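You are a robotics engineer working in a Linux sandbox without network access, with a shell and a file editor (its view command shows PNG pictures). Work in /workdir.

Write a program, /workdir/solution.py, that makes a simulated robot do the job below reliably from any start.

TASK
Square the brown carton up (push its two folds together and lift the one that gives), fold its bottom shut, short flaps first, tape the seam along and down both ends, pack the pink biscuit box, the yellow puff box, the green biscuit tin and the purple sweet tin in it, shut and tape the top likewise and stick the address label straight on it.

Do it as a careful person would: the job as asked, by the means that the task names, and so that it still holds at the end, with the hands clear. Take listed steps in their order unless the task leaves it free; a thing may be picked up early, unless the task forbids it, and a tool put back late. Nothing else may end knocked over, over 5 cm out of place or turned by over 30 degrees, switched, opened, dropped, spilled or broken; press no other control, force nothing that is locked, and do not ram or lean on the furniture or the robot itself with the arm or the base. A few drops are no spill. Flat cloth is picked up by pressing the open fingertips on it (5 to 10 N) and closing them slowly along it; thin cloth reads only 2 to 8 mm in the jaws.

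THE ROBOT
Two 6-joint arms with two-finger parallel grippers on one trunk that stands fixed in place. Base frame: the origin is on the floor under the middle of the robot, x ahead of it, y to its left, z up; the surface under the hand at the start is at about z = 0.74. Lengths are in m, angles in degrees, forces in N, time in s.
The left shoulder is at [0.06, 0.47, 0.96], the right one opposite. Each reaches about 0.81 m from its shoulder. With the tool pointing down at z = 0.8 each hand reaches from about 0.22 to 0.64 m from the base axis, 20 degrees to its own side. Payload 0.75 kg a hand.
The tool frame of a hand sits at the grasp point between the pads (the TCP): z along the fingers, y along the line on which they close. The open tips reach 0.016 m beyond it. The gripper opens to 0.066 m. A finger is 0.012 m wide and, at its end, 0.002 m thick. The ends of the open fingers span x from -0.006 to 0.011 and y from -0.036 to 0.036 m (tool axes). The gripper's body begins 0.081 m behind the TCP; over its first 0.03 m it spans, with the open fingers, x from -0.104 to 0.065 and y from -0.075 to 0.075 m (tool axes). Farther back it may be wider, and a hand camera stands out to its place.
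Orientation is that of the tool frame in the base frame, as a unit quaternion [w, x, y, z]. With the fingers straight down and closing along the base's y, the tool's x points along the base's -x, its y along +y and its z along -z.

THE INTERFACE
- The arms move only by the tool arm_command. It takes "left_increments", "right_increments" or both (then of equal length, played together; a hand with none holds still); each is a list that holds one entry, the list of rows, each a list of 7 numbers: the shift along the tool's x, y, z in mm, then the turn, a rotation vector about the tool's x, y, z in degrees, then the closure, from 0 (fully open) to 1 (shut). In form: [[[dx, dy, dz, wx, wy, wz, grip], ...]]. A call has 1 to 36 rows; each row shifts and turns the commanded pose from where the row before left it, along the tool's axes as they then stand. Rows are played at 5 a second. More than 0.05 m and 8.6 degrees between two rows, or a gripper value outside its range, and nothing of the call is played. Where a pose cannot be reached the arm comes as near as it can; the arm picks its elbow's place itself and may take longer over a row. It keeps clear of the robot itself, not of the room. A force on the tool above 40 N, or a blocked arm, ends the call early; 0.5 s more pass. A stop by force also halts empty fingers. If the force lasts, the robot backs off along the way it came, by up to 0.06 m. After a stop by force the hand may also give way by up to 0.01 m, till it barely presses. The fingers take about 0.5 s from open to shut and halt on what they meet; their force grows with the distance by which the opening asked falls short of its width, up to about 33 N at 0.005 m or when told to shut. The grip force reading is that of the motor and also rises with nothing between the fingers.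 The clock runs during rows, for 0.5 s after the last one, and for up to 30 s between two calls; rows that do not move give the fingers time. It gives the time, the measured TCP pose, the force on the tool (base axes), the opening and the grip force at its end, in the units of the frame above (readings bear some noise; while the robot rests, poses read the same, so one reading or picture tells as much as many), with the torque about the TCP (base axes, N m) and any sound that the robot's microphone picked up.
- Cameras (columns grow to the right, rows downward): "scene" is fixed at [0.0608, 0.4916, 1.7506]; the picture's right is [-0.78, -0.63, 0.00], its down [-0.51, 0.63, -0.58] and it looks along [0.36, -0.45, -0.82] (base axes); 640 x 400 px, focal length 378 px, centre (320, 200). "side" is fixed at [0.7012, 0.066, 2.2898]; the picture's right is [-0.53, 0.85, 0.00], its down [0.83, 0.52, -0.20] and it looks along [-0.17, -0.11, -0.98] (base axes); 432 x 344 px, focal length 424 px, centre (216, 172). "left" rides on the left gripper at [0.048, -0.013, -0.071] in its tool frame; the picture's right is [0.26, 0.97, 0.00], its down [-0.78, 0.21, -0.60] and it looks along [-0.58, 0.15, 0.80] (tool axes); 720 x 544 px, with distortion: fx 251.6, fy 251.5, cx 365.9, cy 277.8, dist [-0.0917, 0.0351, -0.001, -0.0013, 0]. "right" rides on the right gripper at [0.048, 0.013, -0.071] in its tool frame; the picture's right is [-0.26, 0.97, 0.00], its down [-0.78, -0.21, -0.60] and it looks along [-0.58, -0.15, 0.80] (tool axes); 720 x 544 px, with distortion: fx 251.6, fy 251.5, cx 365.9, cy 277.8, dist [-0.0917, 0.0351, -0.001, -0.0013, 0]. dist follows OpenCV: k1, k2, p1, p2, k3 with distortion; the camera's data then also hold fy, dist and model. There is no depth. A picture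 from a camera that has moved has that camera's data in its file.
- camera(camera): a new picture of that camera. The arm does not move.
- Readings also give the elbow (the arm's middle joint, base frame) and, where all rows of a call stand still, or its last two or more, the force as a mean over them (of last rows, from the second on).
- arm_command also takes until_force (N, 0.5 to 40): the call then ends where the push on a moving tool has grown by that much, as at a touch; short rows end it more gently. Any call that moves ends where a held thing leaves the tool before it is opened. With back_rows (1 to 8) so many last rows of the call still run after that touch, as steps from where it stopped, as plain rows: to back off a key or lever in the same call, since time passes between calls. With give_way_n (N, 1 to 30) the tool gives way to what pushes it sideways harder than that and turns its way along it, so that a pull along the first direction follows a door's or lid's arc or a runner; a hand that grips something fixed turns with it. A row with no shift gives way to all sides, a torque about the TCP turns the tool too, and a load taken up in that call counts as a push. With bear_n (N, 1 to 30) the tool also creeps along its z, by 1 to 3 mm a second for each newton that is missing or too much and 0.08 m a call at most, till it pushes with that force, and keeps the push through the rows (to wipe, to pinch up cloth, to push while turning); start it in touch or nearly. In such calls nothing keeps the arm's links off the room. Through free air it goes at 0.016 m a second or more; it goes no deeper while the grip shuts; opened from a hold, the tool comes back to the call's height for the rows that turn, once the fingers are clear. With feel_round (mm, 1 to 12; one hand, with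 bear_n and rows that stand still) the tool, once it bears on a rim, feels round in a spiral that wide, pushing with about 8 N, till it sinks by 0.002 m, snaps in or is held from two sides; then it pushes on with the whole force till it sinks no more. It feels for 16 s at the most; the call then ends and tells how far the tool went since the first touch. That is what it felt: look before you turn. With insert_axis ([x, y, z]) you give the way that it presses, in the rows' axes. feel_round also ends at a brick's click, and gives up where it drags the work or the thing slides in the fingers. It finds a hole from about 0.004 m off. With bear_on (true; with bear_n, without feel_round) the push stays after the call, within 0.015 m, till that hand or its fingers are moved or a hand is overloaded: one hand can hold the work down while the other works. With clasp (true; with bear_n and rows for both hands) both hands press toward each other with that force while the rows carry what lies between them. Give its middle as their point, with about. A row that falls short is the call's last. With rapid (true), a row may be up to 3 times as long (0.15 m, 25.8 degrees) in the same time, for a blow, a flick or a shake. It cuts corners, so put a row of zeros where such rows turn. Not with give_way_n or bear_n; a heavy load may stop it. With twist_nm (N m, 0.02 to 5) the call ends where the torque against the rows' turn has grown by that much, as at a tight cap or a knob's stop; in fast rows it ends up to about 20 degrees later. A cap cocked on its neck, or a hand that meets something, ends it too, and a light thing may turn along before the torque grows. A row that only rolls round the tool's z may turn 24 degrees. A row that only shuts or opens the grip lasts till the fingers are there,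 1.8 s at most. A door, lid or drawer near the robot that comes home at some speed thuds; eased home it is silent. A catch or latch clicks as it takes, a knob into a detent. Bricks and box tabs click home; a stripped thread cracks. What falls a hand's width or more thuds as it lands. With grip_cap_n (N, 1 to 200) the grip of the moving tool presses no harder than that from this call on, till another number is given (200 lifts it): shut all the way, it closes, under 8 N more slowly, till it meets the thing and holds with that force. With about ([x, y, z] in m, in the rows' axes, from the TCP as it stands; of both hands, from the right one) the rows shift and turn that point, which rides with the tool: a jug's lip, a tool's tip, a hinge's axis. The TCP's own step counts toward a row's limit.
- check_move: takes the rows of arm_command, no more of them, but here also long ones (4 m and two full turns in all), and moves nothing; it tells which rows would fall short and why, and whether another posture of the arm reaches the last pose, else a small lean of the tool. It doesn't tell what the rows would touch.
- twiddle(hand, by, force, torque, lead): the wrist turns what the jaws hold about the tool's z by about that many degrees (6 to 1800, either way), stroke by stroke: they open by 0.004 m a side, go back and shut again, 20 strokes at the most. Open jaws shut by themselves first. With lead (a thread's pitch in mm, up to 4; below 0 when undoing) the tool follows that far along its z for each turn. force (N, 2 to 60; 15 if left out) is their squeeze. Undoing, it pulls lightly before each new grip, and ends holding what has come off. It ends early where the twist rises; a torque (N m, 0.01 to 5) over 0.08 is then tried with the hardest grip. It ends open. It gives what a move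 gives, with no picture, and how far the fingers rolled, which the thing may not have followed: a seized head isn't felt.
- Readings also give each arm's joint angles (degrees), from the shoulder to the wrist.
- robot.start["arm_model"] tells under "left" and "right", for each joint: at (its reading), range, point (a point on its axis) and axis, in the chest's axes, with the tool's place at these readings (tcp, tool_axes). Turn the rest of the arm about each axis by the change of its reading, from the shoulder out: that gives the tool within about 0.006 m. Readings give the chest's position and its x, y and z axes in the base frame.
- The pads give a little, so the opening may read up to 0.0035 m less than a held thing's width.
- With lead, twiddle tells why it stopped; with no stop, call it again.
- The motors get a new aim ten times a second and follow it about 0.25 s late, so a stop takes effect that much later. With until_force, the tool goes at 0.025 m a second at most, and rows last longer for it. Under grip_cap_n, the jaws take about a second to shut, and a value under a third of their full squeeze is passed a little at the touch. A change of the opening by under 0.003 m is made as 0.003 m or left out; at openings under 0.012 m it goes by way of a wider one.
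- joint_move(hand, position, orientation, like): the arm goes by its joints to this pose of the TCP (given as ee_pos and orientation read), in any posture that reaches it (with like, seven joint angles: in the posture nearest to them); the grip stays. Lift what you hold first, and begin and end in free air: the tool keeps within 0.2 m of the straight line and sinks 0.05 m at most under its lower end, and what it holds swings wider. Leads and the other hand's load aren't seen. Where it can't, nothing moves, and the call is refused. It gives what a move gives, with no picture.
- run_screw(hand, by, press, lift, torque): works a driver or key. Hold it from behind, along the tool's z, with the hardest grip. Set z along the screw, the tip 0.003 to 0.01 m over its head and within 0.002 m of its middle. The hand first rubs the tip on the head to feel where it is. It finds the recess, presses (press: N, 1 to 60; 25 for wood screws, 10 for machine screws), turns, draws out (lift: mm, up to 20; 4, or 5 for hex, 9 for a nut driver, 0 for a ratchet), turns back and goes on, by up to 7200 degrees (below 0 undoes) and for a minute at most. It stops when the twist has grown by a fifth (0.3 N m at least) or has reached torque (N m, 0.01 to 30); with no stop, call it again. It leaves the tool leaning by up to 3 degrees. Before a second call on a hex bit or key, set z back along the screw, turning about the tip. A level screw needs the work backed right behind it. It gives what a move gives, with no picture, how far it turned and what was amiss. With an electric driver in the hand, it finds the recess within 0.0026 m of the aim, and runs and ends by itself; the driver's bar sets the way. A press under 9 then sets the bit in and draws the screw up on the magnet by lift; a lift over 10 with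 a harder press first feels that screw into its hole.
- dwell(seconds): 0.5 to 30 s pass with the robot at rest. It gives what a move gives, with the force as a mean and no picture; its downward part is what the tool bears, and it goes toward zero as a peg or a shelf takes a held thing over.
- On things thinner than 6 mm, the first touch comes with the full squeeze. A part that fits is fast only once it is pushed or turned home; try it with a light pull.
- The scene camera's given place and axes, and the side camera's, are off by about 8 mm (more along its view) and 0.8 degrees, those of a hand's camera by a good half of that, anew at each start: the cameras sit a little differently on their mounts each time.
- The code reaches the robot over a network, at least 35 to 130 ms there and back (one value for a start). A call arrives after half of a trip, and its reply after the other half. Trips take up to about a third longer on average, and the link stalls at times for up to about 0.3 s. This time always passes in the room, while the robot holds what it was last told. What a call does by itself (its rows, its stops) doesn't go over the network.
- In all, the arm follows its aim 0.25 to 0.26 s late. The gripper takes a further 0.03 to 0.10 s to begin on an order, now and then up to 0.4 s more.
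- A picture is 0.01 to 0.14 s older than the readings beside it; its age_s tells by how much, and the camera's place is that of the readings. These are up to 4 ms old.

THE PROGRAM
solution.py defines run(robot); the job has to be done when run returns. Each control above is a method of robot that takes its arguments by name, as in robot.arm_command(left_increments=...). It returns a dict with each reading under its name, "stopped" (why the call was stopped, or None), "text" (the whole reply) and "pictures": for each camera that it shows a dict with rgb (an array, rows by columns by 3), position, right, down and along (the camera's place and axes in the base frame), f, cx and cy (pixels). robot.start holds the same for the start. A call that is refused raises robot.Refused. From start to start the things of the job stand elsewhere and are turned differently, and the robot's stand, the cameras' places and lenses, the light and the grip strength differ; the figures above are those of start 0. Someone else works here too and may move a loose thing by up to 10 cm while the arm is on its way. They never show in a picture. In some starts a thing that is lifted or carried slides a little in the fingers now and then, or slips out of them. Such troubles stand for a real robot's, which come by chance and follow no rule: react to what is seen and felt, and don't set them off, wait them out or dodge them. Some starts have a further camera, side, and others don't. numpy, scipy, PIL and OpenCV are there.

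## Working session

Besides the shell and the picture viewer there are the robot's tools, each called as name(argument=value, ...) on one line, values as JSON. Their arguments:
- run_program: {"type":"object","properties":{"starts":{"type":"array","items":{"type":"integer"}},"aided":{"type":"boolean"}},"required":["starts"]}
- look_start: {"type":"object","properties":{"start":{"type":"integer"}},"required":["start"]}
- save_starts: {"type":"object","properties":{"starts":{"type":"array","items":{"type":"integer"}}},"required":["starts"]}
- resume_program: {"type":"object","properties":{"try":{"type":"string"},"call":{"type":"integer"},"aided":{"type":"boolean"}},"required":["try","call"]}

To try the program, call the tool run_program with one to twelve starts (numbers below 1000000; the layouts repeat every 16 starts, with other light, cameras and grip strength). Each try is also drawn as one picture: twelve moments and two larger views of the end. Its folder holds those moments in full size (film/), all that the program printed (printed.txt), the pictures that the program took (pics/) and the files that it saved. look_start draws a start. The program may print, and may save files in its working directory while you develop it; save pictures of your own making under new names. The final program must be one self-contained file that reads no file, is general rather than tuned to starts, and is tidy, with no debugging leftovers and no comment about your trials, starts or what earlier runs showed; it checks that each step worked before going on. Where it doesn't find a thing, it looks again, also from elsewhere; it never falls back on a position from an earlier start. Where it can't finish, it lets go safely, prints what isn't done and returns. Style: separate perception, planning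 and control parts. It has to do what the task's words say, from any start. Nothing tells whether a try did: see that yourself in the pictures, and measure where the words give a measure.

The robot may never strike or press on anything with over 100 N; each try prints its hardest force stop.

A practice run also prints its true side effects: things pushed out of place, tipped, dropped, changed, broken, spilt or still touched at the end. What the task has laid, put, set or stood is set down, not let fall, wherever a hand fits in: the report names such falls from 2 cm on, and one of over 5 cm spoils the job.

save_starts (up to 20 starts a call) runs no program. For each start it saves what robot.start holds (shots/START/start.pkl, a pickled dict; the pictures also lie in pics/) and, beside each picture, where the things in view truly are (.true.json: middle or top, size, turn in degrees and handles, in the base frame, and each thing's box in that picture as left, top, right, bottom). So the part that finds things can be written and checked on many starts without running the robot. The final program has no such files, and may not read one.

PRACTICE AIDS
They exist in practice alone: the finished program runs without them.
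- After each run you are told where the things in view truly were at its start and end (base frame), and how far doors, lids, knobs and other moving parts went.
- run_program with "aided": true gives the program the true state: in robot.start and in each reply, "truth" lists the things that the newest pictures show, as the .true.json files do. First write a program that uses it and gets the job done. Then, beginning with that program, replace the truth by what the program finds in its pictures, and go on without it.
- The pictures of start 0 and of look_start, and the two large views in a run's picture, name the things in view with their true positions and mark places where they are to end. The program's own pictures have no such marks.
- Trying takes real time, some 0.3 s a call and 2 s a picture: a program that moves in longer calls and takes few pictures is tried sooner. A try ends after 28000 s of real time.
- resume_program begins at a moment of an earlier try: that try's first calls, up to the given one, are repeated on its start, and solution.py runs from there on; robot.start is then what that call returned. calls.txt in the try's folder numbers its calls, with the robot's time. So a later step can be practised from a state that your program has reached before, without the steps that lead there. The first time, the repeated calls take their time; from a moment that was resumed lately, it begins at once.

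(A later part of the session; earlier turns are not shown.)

```bash
cd /workdir/dev; cat a_geom.py b_vision.py
```

```text
import re
from collections import deque
from contextlib import suppress
from functools import partial
from itertools import cycle

import numpy as np
import cv2
from scipy.ndimage import map_coordinates
from scipy.optimize import least_squares
from scipy.spatial.transform import Rotation

# ======================================================================
# Geometry and kinematics
# ======================================================================

X, Y, Z = np.eye(3)
SIDE = {"left": 1, "right": -1}
TABLE = 0.74
JOINT_RANGE = np.array([[-175, 175], [-104, 70], [2, 178], [-175, 175], [-105, 126], [-175, 175]], float)
UPPER_ARM, UPPER_ARM_BEND = np.hypot(0.3, 0.06), np.arctan2(0.06, 0.3)
FOREARM, HAND_LENGTH = 0.3, 0.2
TIP = 0.016


class Trouble(Exception):
    """A step of the job cannot be done or did not work."""


def unit(v):
    v = np.asarray(v, float)
    return v / np.linalg.norm(v)


def sind(deg):
    return np.sin(np.radians(deg))


def cosd(deg):
    return np.cos(np.radians(deg))


def wrap(deg, period=360.0):
    return (deg + period / 2) % period - period / 2


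def heading(v):
    return np.degrees(np.arctan2(v[1], v[0]))


def rot_x(deg):
    c, s = cosd(deg), sind(deg)
    return np.array([[1, 0, 0], [0, c, -s], [0, s, c]])


def rot_y(deg):
    c, s = cosd(deg), sind(deg)
    return np.array([[c, 0, s], [0, 1, 0], [-s, 0, c]])


def rot_z(deg):
    c, s = cosd(deg), sind(deg)
    return np.array([[c, -s, 0], [s, c, 0], [0, 0, 1]])


def rot_vec(degrees):
    return cv2.Rodrigues(np.radians(np.asarray(degrees, float)))[0]


def turn_of(R):
    """Rotation vector of a matrix, in degrees."""
    return np.degrees(Rotation.from_matrix(R).as_rotvec())


def pose(p=(0, 0, 0), R=None):
    T = np.eye(4)
    T[:3, 3] = p
    if R is not None:
        T[:3, :3] = R
    return T


def flat_pose(x, y, yaw, z=TABLE):
    return pose((x, y, z), rot_z(yaw))


def small_pose(v):
    """Pose from a shift in mm and a rotation vector in degrees."""
    return pose(np.asarray(v[:3]) / 1000, rot_vec(v[3:6]))


def inv(T):
    return pose(-T[:3, :3].T @ T[:3, 3], T[:3, :3].T)


def at(T, points):
    return np.asarray(points, float) @ T[:3, :3].T + T[:3, 3]


def shifted(T, d):
    return pose(T[:3, 3] + np.asarray(d, float), T[:3, :3])


def about(point, R):
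    """The motion that turns by R about a point."""
    point = np.asarray(point, float)
    return pose(point - R @ point, R)


def blend(A, B, t):
    R = A[:3, :3] @ rot_vec(turn_of(A[:3, :3].T @ B[:3, :3]) * t)
    return pose(A[:3, 3] * (1 - t) + B[:3, 3] * t, R)


def square_up(R):
    u, _, v = np.linalg.svd(R)
    return u @ v


def tool(azimuth, tilt, roll=0.0):
    """Fingers leaning by tilt from straight down toward azimuth; at roll 0 the camera is on the low side."""
    return rot_z(azimuth) @ rot_y(180 - tilt) @ rot_z(roll)


def tip_pose(point, R):
    """The tool pose that has the middle of the fingertips at a point."""
    return pose(np.asarray(point, float) - TIP * R[:, 2], R)


def shoulder(hand):
    return np.array([0.06, 0.47 * SIDE[hand], 0.96])


def arm_frames(hand, q):
    """Shoulder, elbow, wrist and TCP, and the frame after each joint."""
    s = SIDE[hand]
    R1 = rot_z(-s * q[0])
    R2 = R1 @ rot_y(q[1])
    R3 = R2 @ rot_y(q[2])
    R4 = R3 @ rot_z(-s * q[3])
    R5 = R4 @ rot_y(q[4])
    R6 = R5 @ rot_z(-s * q[5])
    elbow = shoulder(hand) + R2 @ (0.06, 0, 0.3)
    wrist = elbow + FOREARM * R3[:, 2]
    return (shoulder(hand), elbow, wrist, wrist + HAND_LENGTH * R6[:, 2]), (R1, R2, R3, R4, R5, R6)


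def forward(hand, q):
    points, frames = arm_frames(hand, q)
    return pose(points[3], frames[5])


def postures(hand, T):
    """The joint angles for a tool pose, with the wrist plain and flipped; none if the pose is too far."""
    s, R = SIDE[hand], T[:3, :3]
    w = T[:3, 3] - HAND_LENGTH * R[:, 2] - shoulder(hand)
    c = (w @ w - UPPER_ARM ** 2 - FOREARM ** 2) / (2 * UPPER_ARM * FOREARM)
    if abs(c) > 1:
        return []
    bend = np.arccos(c)
    lean = np.arctan2(np.hypot(w[0], w[1]), w[2]) - np.arctan2(FOREARM * np.sin(bend), UPPER_ARM + FOREARM * c)
    swing, lift, elbow = heading(w), np.degrees(lean - UPPER_ARM_BEND), np.degrees(bend + UPPER_ARM_BEND)
    M = (rot_z(swing) @ rot_y(lift + elbow)).T @ R
    pitch = np.degrees(np.arccos(np.clip(M[2, 2], -1, 1)))
    return [np.array([-s * swing, lift, elbow, -s * heading(k * M[:2, 2]), k * pitch,
                      -s * heading((-k * M[2, 0], k * M[2, 1]))]) for k in (1, -1)]


def inverse(hand, T, near):
    return min(postures(hand, T), key=lambda q: np.abs(q - near).sum(), default=None)


def room_in_joints(q, offsets=0.0):
    """Degrees to the nearest joint limit; a nearly straight elbow counts as one."""
    if q is None:
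        return -90.0
    q = q - offsets
    return float(min(np.min(q - JOINT_RANGE[:, 0]), np.min(JOINT_RANGE[:, 1] - q), q[2] - 18))


def jacobian(hand, q):
    (p0, p1, p2, p3), R = arm_frames(hand, q)
    s = SIDE[hand]
    axes = np.array([-s * R[0][:, 2], R[1][:, 1], R[2][:, 1], -s * R[3][:, 2], R[4][:, 1], -s * R[5][:, 2]])
    return np.vstack([np.cross(axes, p3 - np.array([p0, p0, p1, p2, p2, p2])).T, axes.T])


def gravity_torques(hand, q, load):
    """Joint torques from the arm's weight and a load (mass, place in the tool frame)."""
    (p0, p1, p2, p3), R = arm_frames(hand, q)
    J = jacobian(hand, q)
    masses = [(0.8, (p0 + p1) / 2 + 0.05 * R[1][:, 2], 2), (0.7, (p1 + p2) / 2, 3),
              (0.75, p2 + R[5] @ (-0.01, 0, 0.09), 6), (load[0], p3 + R[5] @ load[1], 6)]
    torques = np.zeros(6)
    for mass, centre, joints in masses:
        weight = -9.81 * mass * Z
        torques[:joints] += (J.T @ np.r_[weight, np.cross(centre - p3, weight)])[:joints]
    return torques


# ======================================================================
# Perception
# ======================================================================

BOXES, TINS = ("pink biscuit box", "yellow puff box"), ("green biscuit tin", "purple sweet tin")
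GUN, LABEL = "tape gun", "address label"
CARD, FLAP, HALF_LENGTH, HALF_WIDTH, HALF_HEIGHT, SHORT_DROP = 0.0035, 0.075, 0.11, 0.075, 0.048, 0.004
BOX_SIZE, TIN_SIZE, BOARD = (0.09, 0.052, 0.036), (0.056, 0.056, 0.037), 0.008
LABEL_SIZE, FEEDER_TOP = (0.114, 0.076, 0.0004), TABLE + 0.075
GUN_LYING, GUN_OVERTURNED = (pose((TABLE + 0.029) * Z, rot_x(roll)) for roll in (0, 180))
GUN_ON_EDGE = [pose((TABLE + height) * Z, rot_x(roll) @ rot_z(pitch))
               for height, roll, pitch in ((0.046, 90, 7), (0.05, -90, -22), (0.087, -90, 51))]
TABLE_TINT = np.array([-0.22, -0.2])      # log(red / green) and log(blue / green) in white light
FLAT = 88.0                               # shear of the flat carton
WORK_AREA = np.array([(0.1, -0.7), (0.85, 0.7)])
CALIBRATION_SPREAD = (0.7, 1, 1, 2.5, 2.5, 2.5, 3, 3, 5, 0.4, 0.4, 0.4)     # joints (degrees), mount (mm, degrees)
CORNERS = np.array([(x, y, z) for x in (-1, 1) for y in (-1, 1) for z in (-1, 1)], float)
RING = np.array([(cosd(a), sind(a), z) for z in (-1, 1) for a in range(0, 360, 15)])


def ramp(value, width):
    return np.clip(value / width, -1, 1)


class View:
    """A hand camera's picture, freed of distortion, with the joint readings that place it."""

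    def __init__(self, picture, arm, in_the_way=()):
        self.arm, self.read, self.in_the_way = arm, arm.read.copy(), in_the_way
        self.focal = np.array([picture["f"], picture["fy"]])
        self.centre = np.array([picture["cx"], picture["cy"]])
        lens = np.c_[np.r_[np.diag(self.focal), [[0, 0]]], np.r_[self.centre, 1]]
        rgb = cv2.undistort(np.ascontiguousarray(picture["rgb"]), lens, np.asarray(picture["dist"], float))
        rgb = cv2.GaussianBlur(rgb.astype(np.float32), (0, 0), 0.8) + 6
        self.light = rgb.mean(axis=2)
        self.raw_tint = np.log(rgb[..., ::2] / rgb[..., 1:2])

    @property
    def pose(self):
        return forward(self.arm.hand, self.read + self.arm.offsets) @ self.arm.mount

    @property
    def tint(self):
        unclipped = np.clip((258 - self.light[..., None]) / 25, 0, 1)
        return np.moveaxis(self.raw_tint - unclipped * self.arm.cast.astype(np.float32), 2, 0)

    @property
    def hidden(self):
        ahead = [solid[at(inv(self.pose), solid)[:, 2] > 0.04] for solid in self.in_the_way]
        hulls = [cv2.convexHull(np.float32(self.project(solid)))[:, 0] for solid in ahead if len(solid)]
        return (paint(hulls, self.light.shape) > 0) | self.arm.blind

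    @property
    def lit(self):
        return np.clip((self.light - 24) / 22, 0, 1) * ~self.hidden

    def project(self, points, camera=None):
        camera = self.pose if camera is None else camera
        local = (points - camera[:3, 3]) @ camera[:3, :3]
        return self.centre + self.focal * local[..., :2] / np.maximum(local[..., 2:], 0.02)

    def at_height(self, pixel, z):
        ray = self.pose[:3, :3] @ np.r_[(pixel - self.centre) / self.focal, 1]
        return self.pose[:3, 3] + ray * (z - self.pose[2, 3]) / min(ray[2], -0.05)


def sample(image, pixels):
    return map_coordinates(image, [pixels[..., 1], pixels[..., 0]], order=1)


def learn_camera(arm, views):
    """A camera's colour cast from the table's green, and the part of its picture that the fingers hide."""
    tints = np.vstack([view.raw_tint[::6, ::6][view.light[::6, ::6] > 80] for view in views])
    table = TABLE_TINT
    for width in (0.2, 0.15, 0.1, 0.07, 0.07):
        table = np.median(tints[np.linalg.norm(tints - table, axis=1) < width], axis=0)
    arm.cast = table - TABLE_TINT
    dark = np.percentile([view.light for view in views], 65, axis=0) < 50
    arm.blind = cv2.dilate(cv2.morphologyEx(dark.astype(np.uint8), cv2.MORPH_OPEN, np.ones((5, 5))), np.ones((9, 9))) > 0


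# Colour evidence: +1 on the thing, -1 on its surroundings, 0 where the picture doesn't tell.

def brown(view):
    red, blue = view.tint
    return ramp(np.minimum(red + 0.01, -0.1 - blue), 0.12) * view.lit


def pink(view):
    red, blue = view.tint
    return ramp(np.minimum(red - 0.02, np.minimum(blue + 0.08 + 0.35 * red, 0.9 * red + 0.05 - blue)), 0.08) * view.lit


def yellow(view):
    red, blue = view.tint
    return ramp(np.minimum(np.minimum(red + 0.1, -0.06 - blue), 3 * (0.02 - 0.3 * blue - red)), 0.1) * view.lit


def sky_blue(view):
    red, blue = view.tint
    return ramp(np.minimum(blue - 0.1, -0.2 - red), 0.12) * view.lit


def blue_or_orange(view):
    red, blue = view.tint
    return np.maximum(sky_blue(view), ramp(np.minimum(red + 0.03, -0.08 - blue), 0.12) * view.lit)


def white(view):
    red, blue = view.tint
    bright = view.light / np.percentile(view.light, 99.5) - 0.68
    return ramp(np.minimum(bright, np.minimum(red + 0.14, blue + 0.22)), 0.08) * ~view.hidden


def glare(view):
    red, blue = view.tint
    bright = view.light / np.percentile(view.light, 99.5) - 0.8
    return ramp(np.minimum(bright, np.minimum(0.12 - np.abs(red - 0.03), 0.2 - np.abs(blue))), 0.06) * ~view.hidden


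def block(T, size, centre=(0, 0, 0)):
    return at(T, CORNERS * size / 2 + centre)


def drum(T, size, centre=(0, 0, 0)):
    return at(T, RING * size / 2 + centre)


# Shapes, as convex solids. The goods and the label have their frame in the middle of their top.

def box_shape(T):
    return [block(T, BOX_SIZE, (0, 0, -BOX_SIZE[2] / 2))]


def tin_shape(T):
    return [drum(T, TIN_SIZE, (0, 0, -TIN_SIZE[2] / 2))]


def label_shape(T):
    return [block(T, LABEL_SIZE)]


def gun_shape(T):
    """The handle and the roll; the nose, the tape to it and the side plate count only while the gun stands on edge."""
    solids = [block(T, (0.149, 0.0215, 0.026), (-0.079, -0.0175, 0)), drum(T, (0.11, 0.11, 0.047), (0.035, 0.01, 0.002))]
    if is_on_edge(T):
        plate = ((-0.044, 0.022), (-0.044, -0.034), (0.14, -0.06), (0.14, -0.02), (0.07, 0.022))
        solids += [block(T, (0.025, 0.025, 0.05), (0.137, -0.048, 0)),
                   block(T @ pose((0.109, -0.011, 0.002), rot_z(-43)), (0.07, 0.002, 0.047)),
                   at(T, np.array([(x, y, z) for x, y in plate for z in (-0.029, -0.026)]))]
    return solids


def is_on_edge(T):
    return abs(T[2, 2]) < 0.5


class Carton:
    """The carton's place, its shear, and the angles of its upper flaps: near, far, left and right."""

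    def __init__(self, stance, x, y, yaw, shear, flaps=(0, 0, 0, 0)):
        self.stance, self.x, self.y, self.yaw, self.shear = stance, x, y, yaw, shear
        self.flaps = np.array(flaps, float)

    @staticmethod
    def lying_on(base, shear):
        x, y, _ = at(base, -HALF_WIDTH * sind(shear) * Y)
        return Carton("lying", x, y, heading(base[:3, 0]), shear)

    @staticmethod
    def standing(stance, place, flaps):
        return Carton(stance, *place[:2, 3], heading(place[:3, 0]), 0.0, flaps)

    def with_flaps(self, *flaps):
        return self.like(np.r_[self.numbers[:4], flaps])

    @property
    def numbers(self):
        return np.r_[self.x, self.y, self.yaw, self.shear, self.flaps]

    def like(self, numbers):
        return Carton(self.stance, *numbers[:4], numbers[4:8])

    @property
    def middle(self):
        """Frame in the middle of the walls: y along the long ones, z toward the upper opening."""
        if self.stance == "lying":
            return pose((self.x, self.y, TABLE + CARD + HALF_WIDTH * cosd(self.shear)), rot_z(self.yaw) @ rot_y(-90))
        legs = FLAP + 0.001 if self.stance == "bottom up" else 0.0025
        return flat_pose(self.x, self.y, self.yaw, TABLE + legs + HALF_HEIGHT)

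    @property
    def base(self):
        """Frame on the table, in the middle of the wall that the carton lies on."""
        return flat_pose(self.x, self.y, self.yaw) @ pose(HALF_WIDTH * sind(self.shear) * Y)

    @property
    def rim(self):
        """Frame in the middle of the upper opening, level with the hinges of the long flaps."""
        return self.middle @ pose(HALF_HEIGHT * Z)

    def solids(self):
        across = np.array([cosd(self.shear), -sind(self.shear), 0])
        outward = np.array([-X, X, np.cross(Z, across), np.cross(across, Z)])
        along = np.array([Y, Y, across, across])
        centres = np.array([-HALF_WIDTH * across, HALF_WIDTH * across, HALF_LENGTH * Y, -HALF_LENGTH * Y])
        centres = centres + outward * CARD / 2
        length = np.repeat([HALF_LENGTH, HALF_WIDTH], 2)[:, None]
        height = np.repeat([HALF_HEIGHT, HALF_HEIGHT - SHORT_DROP], 2)[:, None]
        panels = [(centres, along * length, outward * CARD / 2, height * Z)]
        for end, angles in ((1, self.flaps[:, None]), (-1, np.full((4, 1), 90.0 * (self.stance == "upright")))):
            way, face = end * cosd(angles) * Z - sind(angles) * outward, end * sind(angles) * Z + cosd(angles) * outward
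            panels.append((centres + end * height * Z + way * FLAP / 2, along * (length - 0.003), face * CARD / 2,
                           way * FLAP / 2))
        centre, *halves = (np.vstack(part) for part in zip(*panels))
        return list(at(self.middle, centre[:, None] + CORNERS @ np.stack(halves, axis=1)))


def paint(hulls, shape, scale=1.0):
    mask = np.zeros(shape, np.uint8)
    for hull in hulls:
        cv2.fillConvexPoly(mask, np.int32(np.clip(hull * scale, -2000, 2000) * 16), 1, shift=4)
    return mask


def hulls_of(view, solids, camera=None):
    """The picture's pixels of all corners, and for each solid the numbers of the corners on its outline."""
    pixels = view.project(np.vstack(solids), camera)
    starts = np.cumsum([0] + [len(solid) for solid in solids])
    return pixels, [a + cv2.convexHull(np.float32(pixels[a:b]), returnPoints=False)[:, 0]
                    for a, b in zip(starts, starts[1:])]


class Outline:
    """Points along a model's outline in a view, each matched with the nearest edge of the evidence."""

    def __init__(self, view, evidence, solids, camera, reach):
        pixels, hulls = hulls_of(view, solids, camera)
        first, second = np.concatenate(hulls), np.concatenate([np.roll(hull, -1) for hull in hulls])
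        side = pixels[second] - pixels[first]
        length = np.linalg.norm(side, axis=1)
        counts = np.where(length > 3, np.minimum(np.ceil(length / 6), 80), 0).astype(int)
        edge = np.repeat(np.arange(len(first)), counts)
        share = np.concatenate([(np.arange(n) + 0.5) / max(n, 1) for n in counts])[:, None]
        point = pixels[first[edge]] + share * side[edge]
        normal = side[edge, ::-1] * (1, -1) / length[edge, None]
        inside = np.all((point > 8) & (point < np.array(evidence.shape[::-1]) - 8), axis=1)
        free = inside & (sample(paint([pixels[h] for h in hulls], evidence.shape), point + 2 * normal) == 0)
        edge, share, point, normal = edge[free], share[free], point[free], normal[free]

        steps = np.arange(-reach - 4, reach + 5)
        profile = sample(evidence, point[:, None] + steps[:, None] * normal[:, None])
        count = 2 * reach + 2
        window = [profile[:, k:k + count] for k in range(8)]
        crossing = (window[3] > 0) & (window[4] <= 0) & (sum(window[:3]) > 1.0) & (sum(window[5:]) < -1.0)
        offset = steps[3:3 + count] + window[3] / np.maximum(window[3] - window[4], 1e-6)
        nearest = np.where(crossing, np.abs(offset), np.inf).argmin(axis=1)[:, None]
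        found, offset = (np.take_along_axis(a, nearest, 1)[:, 0] for a in (crossing, offset))
        self.agree = int(np.sum(found & (np.abs(offset) < 2.5)))
        self.clash = int(np.sum(~(found & (np.abs(offset) < 2.5))
                                & ((profile[:, reach] < -0.6) | (profile[:, reach + 8] > 0.6))))
        self.first, self.second = first[edge[found]], second[edge[found]]
        self.share, self.normal = share[found], normal[found]
        self.target = point[found] + offset[found, None] * self.normal

    def misses(self, pixels):
        point = pixels[self.first] * (1 - self.share) + pixels[self.second] * self.share
        return np.sum((point - self.target) * self.normal, axis=1)


def fit_outline(views, evidence, shape, start, spread, cameras=None, reaches=(24, 14, 8, 4, 3), prior=None):
    """The numbers that lay a shape's outline on the edges seen, and how many points agree and clash."""
    start, spread = np.asarray(start, float), np.asarray(spread, float)
    prior = start if prior is None else prior
    free = np.flatnonzero(spread)
    fixed_cameras = [view.pose for view in views]
    cameras = cameras or (lambda numbers: fixed_cameras)

    def numbers_of(steps):
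        return prior + np.bincount(free, steps * spread[free], len(start))

    def outlines_of(numbers, reach):
        return [Outline(view, image, shape(numbers), camera, reach)
                for view, image, camera in zip(views, evidence, cameras(numbers))]

    def misses(steps):
        numbers = numbers_of(steps)
        corners = np.vstack(shape(numbers))
        return np.concatenate([outline.misses(view.project(corners, camera))
                               for outline, view, camera in zip(outlines, views, cameras(numbers))])

    steps = (start - prior)[free] / spread[free]
    for reach in reaches:
        outlines, noise = outlines_of(numbers_of(steps), reach), max(1.0, reach / 5)
        for _ in range(3):
            miss = misses(steps)
            slope = np.array([misses(steps + 0.01 * e) - miss for e in np.eye(len(free))]) / 0.01
            weighted = slope / (noise ** 2 + miss ** 2) / 8
            steps = steps - np.linalg.solve(weighted @ slope.T + np.eye(len(free)), weighted @ miss + steps)
    outlines = outlines_of(numbers_of(steps), 4)
    return numbers_of(steps), sum(o.agree for o in outlines), sum(o.clash for o in outlines)


def best_overlap(views, evidence, shape, candidates, steps):
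    """The best of some candidates by how much of the evidence they cover, improved by a pattern search."""
    small = [cv2.resize(image, None, fx=0.25, fy=0.25, interpolation=cv2.INTER_AREA) for image in evidence]
    cameras = [view.pose for view in views]

    def overlap(numbers):
        solids, total = shape(numbers), 0.0
        for view, image, camera in zip(views, small, cameras):
            pixels, hulls = hulls_of(view, solids, camera)
            total += float(np.vdot(image, paint([pixels[h] - 1.5 for h in hulls], image.shape, 0.25)))
        return total

    score, best = max(((overlap(c), np.asarray(c, float)) for c in candidates), key=lambda pair: pair[0])
    for scale in (1.0, 0.5, 0.25):
        for _ in range(12):
            before = score
            for step in (sign * scale * row for row in np.diag(steps) if row.any() for sign in (1, -1)):
                trial = overlap(best + step)
                if trial > score:
                    score, best = trial, best + step
            if score == before:
                break
    return best


def blobs(view, evidence, z, count=3):
    """Where the largest patches of evidence lie on the table, if they are at a height z."""
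    mask = cv2.morphologyEx(np.uint8(evidence > 0.3), cv2.MORPH_OPEN, np.ones((3, 3)))
    _, _, stats, centres = cv2.connectedComponentsWithStats(cv2.morphologyEx(mask, cv2.MORPH_CLOSE, np.ones((7, 7))))
    places = [view.at_height(centres[k], z)[:2] for k in 1 + np.argsort(-stats[1:, 4]) if stats[k, 4] > 60]
    return [p for p in places if np.all((p > WORK_AREA[0]) & (p < WORK_AREA[1]))][:count]


def fits_well(agree, clash, least=40):
    return agree >= least and clash <= 0.35 * agree


def calibrate(views):
    """Find both arms' joint offsets and camera mounts from views of the flat carton, and return that carton."""
    arms = list(dict.fromkeys(view.arm for view in views))
    for arm in arms:
        learn_camera(arm, [view for view in views if view.arm is arm])
    evidence = [brown(view) for view in views]
    flat = Carton("lying", 0, 0, 0, FLAT)

    def shape(numbers):
        return flat.like(numbers).solids()

    def cameras(numbers):
        errors = dict(zip(arms, numbers[8:].reshape(-1, 12)))
        mounts = {arm: camera_mount(arm.hand) @ small_pose(errors[arm][6:]) for arm in arms}
        return [forward(v.arm.hand, v.read + errors[v.arm][:6]) @ mounts[v.arm] for v in views]

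    places = [p for view, image in zip(views, evidence) for p in blobs(view, image, TABLE, 1)]
    if not places:
        return None
    candidates = [(*np.median(places, axis=0), yaw, *flat.numbers[3:]) for yaw in range(-90, 90, 15)]
    rough = best_overlap(views, evidence, shape, candidates, (0.02, 0.02, 6, 0, 0, 0, 0, 0))
    numbers, agree, clash = fit_outline(
        views, evidence, shape, np.r_[rough, np.zeros(12 * len(arms))],
        np.r_[0.04, 0.04, 8, np.zeros(5), np.tile(CALIBRATION_SPREAD, len(arms))], cameras, (50, 36, 24, 14, 8, 6, 4, 3))
    if not fits_well(agree, 2 * clash, 30 * len(views)):
        return None
    for arm, errors in zip(arms, numbers[8:].reshape(-1, 12)):
        arm.offsets, arm.mount = errors[:6], camera_mount(arm.hand) @ small_pose(errors[6:])
    return flat.like(numbers)


def find_carton(views, guesses, spread):
    """The carton as the first guess, or one that fits the views clearly better, adjusted within a spread; or None."""
    evidence, found = [brown(view) for view in views], []
    for guess in guesses:
        def shape(numbers):
            return guess.like(numbers).solids()

        shifts = [np.r_[x, y, np.zeros(6)] for x in (0, -0.06, 0.06) for y in (0, -0.06, 0.06)]
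        steps = np.r_[0.016, 0.016, 6, spread[0] / 2, np.zeros(4)]
        rough = best_overlap(views, evidence, shape, guess.numbers + np.array(shifts), steps)
        for start in (guess.numbers, rough):
            numbers, agree, clash = fit_outline(views, evidence, shape, start, np.r_[0.03, 0.03, 10, spread])
            found.append((agree - clash + 25 * (guess is guesses[0]), agree, clash, guess.like(numbers)))
    _, agree, clash, carton = max(found, key=lambda entry: entry[0])
    return carton if fits_well(agree, clash, 50 * len(views)) else None


def find_shape(view, colour, shape_at, rests, period, expected=None, glossy=False, telltale=None):
    """The frame of a thing that rests in one of some ways, each given as its frame at no shift and turn; or None."""
    own = colour(view)
    evidence = np.maximum(own, glare(view)) if glossy else own
    marks = np.maximum(telltale(view), 0) if telltale else np.zeros_like(own)
    turns, found = range(-period // 2, period // 2, 15), []
    for rest in rests:
        def shape(numbers):
            return shape_at(flat_pose(*numbers, 0) @ rest)

        places = blobs(view, own, rest[2, 3], 4) + blobs(view, marks, rest[2, 3])
        starts = [best_overlap([view], [evidence + 4 * marks], shape,
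                               [(*(place - (rot_z(yaw) @ part.mean(axis=0))[:2]), yaw) for yaw in turns], (0.012, 0.012, 8))
                  for place in places for part in shape_at(rest)[:2]]
        if expected is not None:
            starts.append((*expected[:2, 3], heading(expected[:3, 0])))
        for start in starts:
            (x, y, yaw), agree, clash = fit_outline([view], [evidence], shape, start, (0.01, 0.01, 8),
                                                    reaches=(20, 12, 8, 4, 3))
            if fits_well(agree, clash, 25) and all(share_of(view, own, [part]) > 0.2 for part in shape((x, y, yaw))[:2]):
                found.append((agree - 2 * clash + 8 * (rest is rests[0]), flat_pose(x, y, wrap(yaw, period), 0) @ rest))
    return max(found, key=lambda entry: entry[0])[1] if found else None


def share_of(view, evidence, solids):
    """How much of what is in sight of some solids shows the evidence."""
    pixels, hulls = hulls_of(view, solids)
    inside = (paint([pixels[h] for h in hulls], evidence.shape) > 0) & ~view.hidden
    return np.sum(evidence[inside] > 0.3) / (inside.sum() + 100)


def from_above(view, image, frame, half, step):
    """An image of a view as it lies on the plane of a frame; x grows with the rows and y with the columns."""
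    axes = [np.arange(-h, h + step / 2, step) for h in half]
    grid = np.stack([*np.meshgrid(*axes, indexing="ij"), np.zeros([len(axis) for axis in axes])], axis=-1)
    pixels = np.float32(view.project(at(frame, grid)))
    return cv2.remap(np.float32(image), pixels[..., 0], pixels[..., 1], cv2.INTER_LINEAR)


def find_tin(view, purple, height):
    """The frame of the purple or the green tin, found by the golden rim of its lid, or None."""
    red, blue = view.tint
    middle = pose(view.at_height(view.centre * (1, 0.6), height))
    gold, lid = (from_above(view, image * view.lit, middle, (0.25, 0.25), 0.001) for image in (red - blue, blue))
    ridge = np.clip(cv2.morphologyEx(gold, cv2.MORPH_TOPHAT, np.ones((7, 7))) / 0.25, 0, 1)
    radius = np.hypot(*np.mgrid[-36:37, -36:37])
    rim, around, inside = (np.float32(m / m.sum()) for m in (abs(radius - 26.5) < 1.2, abs(radius - 33) < 2, radius < 20))
    score = cv2.filter2D(ridge, -1, rim - around) * ((cv2.filter2D(lid, -1, inside) > 0) == purple)
    best = np.unravel_index(score.argmax(), score.shape)
    return shifted(middle, np.r_[np.array(best) / 1000 - 0.25, 0]) if score[best] > 0.42 else None


def find_thing(view, name, expected=None, floor=TABLE + BOARD):
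    if name in BOXES:
        colour = pink if "pink" in name else yellow
        return find_shape(view, colour, box_shape, [pose((floor + BOX_SIZE[2]) * Z)], 180, expected, glossy=True)
    if name in TINS:
        return find_tin(view, "purple" in name, floor + TIN_SIZE[2])
    if name == GUN:
        rests = (GUN_LYING, GUN_OVERTURNED, *GUN_ON_EDGE)
        return find_shape(view, blue_or_orange, gun_shape, rests, 360, expected, telltale=sky_blue)
    return find_shape(view, white, label_shape, [pose(FEEDER_TOP * Z)], 180, expected)


def find_hanging_label(view, expected):
    """The frame of the label where the fingers hold it, with x toward its free end; or None."""
    def shape(numbers):
        return label_shape(expected @ small_pose(numbers) @ pose(0.045 * X))

    numbers, agree, clash = fit_outline([view], [white(view)], shape, np.zeros(6), (4, 4, 4, 6, 20, 6),
                                        reaches=(40, 24, 14, 8, 4, 3))
    return expected @ small_pose(numbers) if fits_well(agree, clash, 30) else None


def tape_cover(view, face, half):
    """For each 2 mm along a strip on a face: 1 if tape lies on it, 0 if it is bare, and nan if it can't be told."""
    red, blue = view.tint
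    gold, lit, light = (from_above(view, image, face, (0.06, half), 0.002) for image in (red - blue, view.lit, view.light))
    card = np.r_[0:10, 51:61]
    strip = slice(27, 34)
    clear = (lit[strip].min(axis=0) > 0.5) & (light[strip].max(axis=0) < 235) & (lit[card].mean(axis=0) > 0.3)
    richer = gold[strip].min(axis=0) - np.sum(gold[card] * lit[card], axis=0) / (lit[card].sum(axis=0) + 1e-6)
    faces_camera = unit(at(inv(face), view.pose[:3, 3]))[2] > 0.2
    return np.where(clear & faces_camera, richer > 0.12, np.nan)
```

```bash
cd /workdir/dev; cat b_zplan.py
```

```text
# ======================================================================
# Planning: free routes
# ======================================================================

PARK = np.array([20, 0, 100, 0, 80, 20.0])
LOW_THINGS = FEEDER_TOP
CLEARANCE = 0.025
HAND_OUTLINE = np.array([(x, side * y, z) for side in (1, -1) for x, y, z in (
    (0.003, 0.012, 0.017), (0.003, 0.036, 0.017), (0.02, 0.05, -0.035), (-0.015, 0.05, -0.035),         # fingers
    (0.026, 0.06, -0.06), (-0.022, 0.06, -0.06),
    (0.033, 0.075, -0.081), (-0.033, 0.075, -0.081), (0.033, 0.075, -0.103), (-0.033, 0.075, -0.103),   # rail
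    (0.065, 0.02, -0.07), (-0.06, 0.02, -0.085), (-0.115, 0.02, -0.089), (-0.115, 0.02, -0.15),         # camera, stalk
    (0.035, 0.035, -0.2), (-0.035, 0.035, -0.2))])                                                      # wrist


class Obstacle:
    """The box, or the upright drum, round some points that are given in a frame."""

    def __init__(self, frame, points, is_drum=False):
        self.into, self.is_drum = inv(frame), is_drum
        low, high = np.min(points, axis=0), np.max(points, axis=0)
        self.centre, self.half = (low + high) / 2, (high - low) / 2

    def distance(self, points):
        local = np.abs(at(self.into, points) - self.centre)
        if self.is_drum:
            local[..., 0], local[..., 1] = np.hypot(local[..., 0], local[..., 1]), 0
        beyond = local - self.half
        return np.min(np.linalg.norm(np.maximum(beyond, 0), axis=-1) + np.minimum(beyond.max(axis=-1), 0), axis=-1)


PLATFORM = Obstacle(np.eye(4), [(-0.3, -0.8, 0), (0.19, 0.8, 0.845)])       # that the arms stand on


def posture_for(hand, poses, present, offsets):
    """Joint angles for the first pose from which the others can be passed with room to spare."""
    def merit(start):
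        q, room = start, room_in_joints(start, offsets)
        for A, B in zip(poses, poses[1:]):
            for t in np.linspace(0.125, 1, 8):
                if room > 0:
                    q, before = inverse(hand, blend(A, B, t), q), q
                    room = min(room, room_in_joints(q, offsets), 75 - np.abs(q - before).max() if q is not None else -90)
        return min(room, 10) - np.abs(start - present).sum() / 200, room

    best = max(postures(hand, poses[0]), key=merit, default=None)
    if best is None or merit(best)[1] <= 0:
        raise Trouble(f"the {hand} hand cannot work from {np.round(poses[0][:3, 3], 3)}")
    return best


def outline_along(hand, outline, route, count=8):
    joints = np.vstack([route[:1]] + [np.linspace(a, b, count + 1)[1:] for a, b in zip(route, route[1:])])
    return np.array([at(forward(hand, q), outline) for q in joints])


def find_route(hand, outline, start, end, obstacles):
    """Joint waypoints to an end that keep clear of the low things, the trunk and the obstacles."""
    def intrusion(route):
        points = outline_along(hand, outline, route, 24 // (len(route) - 1))
        wrist = points[:, np.flatnonzero(HAND_OUTLINE[:, 2] == -HAND_LENGTH)].mean(axis=1)
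        gaps = np.array([points[..., 2].min(axis=1) - LOW_THINGS, np.maximum(wrist[:, 0] - 0.17, wrist[:, 2] - 0.93),
                         points[..., 0].min(axis=1) - 0.08] + [o.distance(points) for o in (PLATFORM, *obstacles)])
        way = np.r_[0, np.cumsum(np.linalg.norm(np.diff(points[:, 0], axis=0), axis=1))]
        wanted = np.minimum(CLEARANCE, np.minimum(gaps[:, :1] + 0.1 * way, gaps[:, -1:] + 0.1 * (way[-1] - way)) - 0.004)
        return np.sum(np.maximum(wanted - gaps, 0))

    def cost(vias):
        route = np.vstack([start, vias, end])
        inside = intrusion(route) + sum(max(0, 5 - room_in_joints(q), 15 - abs(q[4])) for q in vias)
        return inside + 1e-4 * np.abs(np.diff(route, axis=0)).max(axis=1).sum(), inside

    if intrusion(np.array([start, end])) == 0:
        return [end]
    chance = np.random.default_rng(0)
    vias = np.linspace(start, end, 4)[1:3]
    least = cost(vias)
    for attempt in range(900):
        spread = np.array([10, 14, 14, 20, 20, 25]) * chance.choice([0.3, 1, 2])
        trial = vias + chance.normal(size=(chance.choice([1, 2]), 6)) * spread * (chance.random((2, 6)) < 0.5)
        if cost(trial) < least:
            vias, least = trial, cost(trial)
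        if least[1] == 0 and attempt > 120:
            break
    if least[1] > 0.02:
        raise Trouble(f"the {hand} hand finds no free way")
    return [*vias, end]


def pass_freely(routes):
    """Whether the hands stay apart however they move along their routes."""
    left, right = (outline_along(hand, HAND_OUTLINE, np.array(routes[hand])).reshape(-1, 3) for hand in SIDE)
    return np.linalg.norm(left[:, None] - right, axis=2).min() > 0.06


# ======================================================================
# Planning: hand poses for the work
# ======================================================================

END_WALL = HALF_LENGTH + CARD
STOP_OPENING = 0.005
ROLLER_RADIUS, OPENING_PER_TWIST = 0.011, 0.0003
ROLLER = pose((0.140, -0.051, -0.003), np.c_[(-cosd(55), -sind(55), 0), (0, 0, 1), (cosd(145), sind(145), 0)])
GUN_GRASP = pose((-0.040, -0.018, 0.001), tool(0, 0, 180))
GUN_DROOP = pose((-0.001, 0, 0), rot_z(-1.3))       # makes up for how the gun hangs in the fingers along a seam
GUN_NOSE, GUN_HUB = np.array((0.14, -0.051, -0.029)), np.array((0.035, 0.01, 0.002))
GUN_LOAD = (0.42, at(inv(GUN_GRASP), (0.02, 0, 0)))
GUN_OUTLINE = np.vstack([block(inv(GUN_GRASP), (0.03, 0.03, 0.056), ROLLER[:3, 3]),
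                         *(solid[::3] for solid in gun_shape(inv(GUN_GRASP)))])
LABEL_OUTLINE = block(np.eye(4), (0.09, 0.035, 0.105), (0.0025, 0, 0.068))
LABEL_LANE = -0.028


def touch(point, R, contact=(0, 0, 0.017)):
    """The tool pose that has a point of the hand at a point."""
    return pose(np.asarray(point, float) - R @ contact, R)


def aim_tool(z, x):
    y = unit(np.cross(z, x))
    return np.c_[np.cross(y, unit(z)), y, unit(z)]


def raised(T, height):
    return shifted(T, height * Z)


def within_reach(hand, T, reach=0.578):
    """The pose leant about the fingertips toward the shoulder as far as the arm needs."""
    tip = at(T, (0, 0, TIP))
    axis = unit(np.cross(-T[:3, 2], shoulder(hand) - tip))
    for lean in np.arange(0, 60, 0.5):
        leant = about(tip, rot_vec(axis * lean)) @ T
        if np.linalg.norm(at(leant, (0, 0, -HAND_LENGTH)) - shoulder(hand)) < reach:
            break
    return leant


def viewpoint(hand, target, azimuth, tilt, distance):
    """A pose from which the hand's camera sees a target past the fingers, leant further where the reach asks it."""
    R, eye = tool(azimuth, tilt), camera_mount(hand)[:3, 3]
    T = pose(np.asarray(target) - R @ (eye + distance * unit((-0.17, 0, 1))), R)
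    axis = unit(np.cross(-T[:3, 2], shoulder(hand) - target))
    for lean in range(0, 60, 2):
        leant = about(target, rot_vec(axis * lean)) @ T
        if np.linalg.norm(at(leant, (0, 0, -HAND_LENGTH)) - shoulder(hand)) < 0.57:
            break
    return leant


# In the frame Carton.base, while the carton lies on a long wall:

def on_flat_carton(hand):
    return touch((-0.03, 0.14 * SIDE[hand] - HALF_WIDTH, 0.009), tool(0, 0), FINGERTIP)


def at_low_fold(tilt, up):
    """The left fingertips, one on the table and one just above it, as a stop for the fold that stays down."""
    edge = (0.0025, -STOP_OPENING / 2 - 0.002, 0.017)
    return touch((0, END_WALL, (STOP_OPENING + 0.004) * sind(tilt) + up), tool(-90, tilt, -90), edge)


PLANTED, SKIMMING, LEANING = at_low_fold(23, 0), at_low_fold(23, 0.002), at_low_fold(38, 0.003)


def rising_fold(angle):
    """Where the right fold is once the short walls have risen by an angle."""
    return np.array([0, -HALF_LENGTH - 2 * HALF_WIDTH * cosd(angle), CARD + 2 * HALF_WIDTH * sind(angle)])


def in_rising_fold(angle, opening=0.02):
    """The inner right fingertip between the layers of that fold; the outer one, on the table, gives it its height."""
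    return touch(rising_fold(angle), tool(90, 20, 90), (0.0025, opening / 2 + 0.002, 0.017))


def round_rising_fold(angle, up=0.0, opening=0.055, tilt=25):
    """The right hand with one finger beside that fold and one over it."""
    fold = rising_fold(angle)
    between = np.array([0, cosd(tilt), sind(tilt)])
    face = np.array([0, -sind(angle), -cosd(angle)]) if angle > 90 - tilt else -between
    height = fold[2] + CARD + up - opening / 2 * between[2]
    middle = np.linalg.solve(np.array([X, Z, face]), (0, height, CARD + (fold + opening / 2 * between) @ face))
    return touch(middle, tool(90, tilt, 90), FINGERTIP)


# In the frame Carton.rim:

def pinching_short_flap(hand, shear):
    s = SIDE[hand]
    R = rot_y(-90).T @ tool(0, 58)
    return pose((0, s * HALF_LENGTH, 0), rot_z(-shear / 2)) @ pose((0.005, s * 0.002, 0.0315), R)


def on_flap(angle, radius, off=CARD):
    """How far inward and how far up from its hinge a point on a flap's outer face lies."""
    return radius * sind(angle) - off * cosd(angle), radius * cosd(angle) + off * sind(angle)


def over_short_wall(hand, inward, up):
    """Fingers open along the seam, the inner one at a place counted from the short flap's hinge."""
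    s, R = SIDE[hand], tool(0, 15)
    inner = (0.0025, -s * (FULL_OPENING / 2 + 0.001), 0.017)
    return touch((0.022, s * (HALF_LENGTH - inward), up - SHORT_DROP), R, inner)


def on_long_flap(hand, angle, radius=0.052, off=CARD):
    """Shut fingertips on the outer face of a long flap; the left hand has the far one."""
    s = SIDE[hand]
    inward, up = on_flap(angle, radius, off)
    return touch((s * (HALF_WIDTH - inward), 0.002 * s, up), rot_y(12 * s) @ tool(-90 * s, 32, 90 - 90 * s))


def inside_long_flap(hand, angle, radius=0.055):
    """Shut fingertips on the inner face of a long flap that leans outward by an angle; the right hand has the far one."""
    s = SIDE[hand]
    inward, up = on_flap(-angle, radius, -0.003)
    return touch((-s * (HALF_WIDTH - inward), 0.002 * s, up), rot_y(-10 * (hand == "right")) @ tool(-90 * s, 35, 0))


def astride_seam(up):
    return touch((0, 0.045, up), tool(-90, 42), (0.008, 0, 0.017))


def beside_seam(up):
    return touch((0.058, 0.055, up), aim_tool((-0.55, -0.35, -0.76), -X))


def with_roller(along, up, pitch, lean=0):
    """The hand's pose for a place of the gun's roller over the seam; a lean about the seam raises the wrist."""
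    return pose((0, along, up), rot_y(lean) @ rot_z(90) @ rot_y(pitch)) @ inv(ROLLER) @ GUN_GRASP


def on_end_wall(hand, height, rise, roll, swing=0.0, off=0.0):
    """Shut fingertips on an end wall, the hand rising from them at an angle and rolled about the wall's normal."""
    s = SIDE[hand]
    R = rot_z(swing) @ rot_x(s * rise) @ rot_y(roll) @ tool(-90 * s, 90)
    return touch((0, s * (END_WALL + off + 0.002), height), R, FINGERTIP)


def laying_label(along, up, turn=(0, 0, 0)):
    return touch((LABEL_LANE, along, up), rot_vec(turn) @ tool(90, 62, 90), FINGERTIP)


def on_label(along, up):
    return touch((LABEL_LANE, along, up), tool(-90, 35), (0.008, 0, 0.017))


# In the frames of the other things:

def pinching_label(along, up, tilt=55):
    return touch((along, 0, up), tool(0, tilt, 90), FINGERTIP)


def gripping_goods(name):
    return touch((0, 0, -0.016), tool(0, 12 * (name != TINS[1])), FINGERTIP)


def place_in_carton(name):
    """Where a thing's top is to end, in the frame Carton.rim: boxes side by side, and a tin on each."""
    side = 1 if name in (BOXES[0], TINS[0]) else -1
    floor = 0.005 - 2 * HALF_HEIGHT
    if name in BOXES:
        return pose((side * 0.032, 0, floor + BOX_SIZE[2] + 0.006), rot_y(-11 * side) @ rot_z(-90))
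    return pose((side * 0.032, 0, floor + BOX_SIZE[2] + TIN_SIZE[2] + 0.005), rot_x(-5))


def carrying(grasp, over_carton):
    """The left hand's way from a grasp toward the carton: low over the other goods, and up before the flaps."""
    before_flaps = blend(grasp, over_carton, max(0, 1 - 0.19 / np.linalg.norm((over_carton - grasp)[:2, 3])))
    before_flaps[2, 3] = over_carton[2, 3]
    return [within_reach("left", T) for T in (raised(grasp, 0.055), before_flaps)]


def gun_raising(lying):
    """Hand poses that stand the gun up while its nose stays on the table."""
    nose = at(lying, GUN_NOSE)
    upright = pose(nose, rot_z(heading(lying[:3, 0]) / 2 + 145) @ rot_y(-30)) @ inv(ROLLER)
    poses = []
    for t in np.linspace(0.1, 1, 13):
        R = blend(lying, upright, t)[:3, :3]
        poses.append(touch(nose + Z * 0.013 * np.sqrt(max(0, 1 - R[2, 2] ** 2)), R, GUN_NOSE) @ GUN_GRASP)
    return poses


def gun_grasp(gun, offsets):
    """The grasp of the lying gun's handle, leant as little as the wrist allows, and a pose above it."""
    for lean in range(6, 14):
        grasp = gun @ pose(GUN_GRASP[:3, 3], rot_x(lean) @ GUN_GRASP[:3, :3])
        if any(room_in_joints(flipped, offsets) > 3 for flipped in postures("right", grasp)[1:]):
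            break
    return grasp, gun @ pose(GUN_GRASP[:3, 3], rot_x(lean + 6) @ GUN_GRASP[:3, :3]) @ pose(-0.13 * Z)


def obstacles_among(things):
    here = np.eye(4)
    solids = {GUN: zip(gun_shape(here), (False, True)), LABEL: [([(-0.057, -0.06, -0.075), (0.086, 0.06, 0)], False)],
              **dict.fromkeys(BOXES, [(box_shape(here)[0], False)]), **dict.fromkeys(TINS, [(tin_shape(here)[0], True)])}
    return [Obstacle(place, *solid) for name, place in things.items() for solid in solids[name]]


def room_at(place, hand_poses, things):
    """How far half-shut hands, posed in a frame, keep from the things on the table."""
    outer_faces = (HAND_OUTLINE[:, 2] > -0.065) & (np.abs(HAND_OUTLINE[:, 1]) > 0.03)
    half_shut = HAND_OUTLINE - 0.022 * np.outer(outer_faces * np.sign(HAND_OUTLINE[:, 1]), Y)
    points = np.vstack([at(place @ T, half_shut) for T in hand_poses])
    return min(obstacle.distance(points) for obstacle in obstacles_among(things))


def roomiest(places, hand_poses, things):
    """The first place at which the hands have room enough, or else the best."""
    return max(places, key=lambda place: min(0.016, room_at(place, hand_poses, things)))


# Ways of a tape gun that has fallen, each a list of its frames:

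def gun_grips(gun):
    """Hand poses in the gun's frame: on the handle while it lies, on the roll while it stands on edge."""
    if is_on_edge(gun):
        downs = [unit(-np.sign(gun[2, 1]) * Y - plumb * gun[2, :3]) for plumb in (0.7, 0)]
        return [touch(GUN_HUB - 0.026 * down, aim_tool(down, x), FINGERTIP) for down in downs for x in (X, -X)]
    if gun[2, 2] < 0:       # the side plate is on top, and covers the handle's root
        return [pose(GUN_GRASP[:3, 3] - 0.03 * X, tool(0, 180, roll)) for roll in (180, 0)]
    return [pose(GUN_GRASP[:3, 3], tool(0, 0, roll)) for roll in (180, 0)]


def freest_first(ways, obstacles):
    """The ways, sorted by how well the gun and the hand on it keep clear of obstacles."""
    outline = np.vstack([at(inv(ways[0][0]), np.vstack(gun_shape(ways[0][0]))), GUN_NOSE * (1, 1, 0),
                         *(at(grip, HAND_OUTLINE) for grip in gun_grips(ways[0][0]))])

    def crowding(way):
        points = np.array([at(frame, outline) for frame in way])
        return np.sum(np.maximum(0.015 - np.min([o.distance(points) for o in (PLATFORM, *obstacles)], axis=0), 0))

    return sorted(ways, key=crowding)


def gun_sliding(gun, end):
    """Ways along the table to an end, straight or bowed, turning early or late."""
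    return [[shifted(pose(blend(gun, end, t)[:3, 3], blend(gun, end, t ** delay)[:3, :3]),
                     np.array((x, y, 0)) * sind(180 * t)) for t in np.linspace(0, 1, 13)]
            for x in (0, -0.04, 0.04) for y in (0, -0.04, 0.04) for delay in (1, 0.5, 2)]


def gun_dragging(gun, end, obstacles):
    """The lying gun's freest way to an end, and then ever shorter parts of it."""
    way = freest_first(gun_sliding(gun, end), obstacles)[0]
    return [way[:count] for count in range(len(way), 2, -2)]


def gun_rolling(overturned):
    """The overturned gun's way up onto the rim of its roll."""
    rim = at(overturned, (0.035, 0.065, 0.027))
    return [[about(rim, rot_vec(overturned[:3, 0] * angle)) @ overturned for angle in np.linspace(0, 84, 8)]]


def gun_righting(gun, home, obstacles):
    """Ways that carry the gun, as it stands on edge, to a free place near home and lean it far toward its side."""
    ways, hub = [], at(gun, GUN_HUB)
    for yaw in sorted(range(-180, 180, 30), key=abs):
        for place in ((home[0, 3] + x, y, 0) for x in (0.02, -0.02) for y in (-0.41, -0.36, -0.46)):
            upright = pose(place, rot_z(yaw - heading(gun[:3, 0]))) @ pose(-hub * (1, 1, 0)) @ gun
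            foot, axis = at(upright, GUN_HUB - 0.026 * Z) - 0.055 * Z, np.cross(upright[:3, 2], Z)
            ways.append([gun, *(raised(blend(gun, upright, t), 0.012) for t in np.linspace(0, 1, 7)),
                         *(raised(about(foot, rot_vec(axis * angle)) @ upright, 0.006) for angle in (20, 40, 55))])
    return freest_first(ways, obstacles)


def leading(ways, arm):
    """The end of the first way that the hand can lead the gun along, and the hand's poses on that way."""
    for way in ways:
        for grip in gun_grips(way[0]):
            poses = [within_reach(arm.hand, frame @ grip) for frame in way]
            with suppress(Trouble):
                posture_for(arm.hand, [within_reach(arm.hand, raised(poses[0], 0.1)), *poses], arm.aim, arm.offsets)
                return way[-1], poses
    raise Trouble("the tape gun lies out of reach")
```

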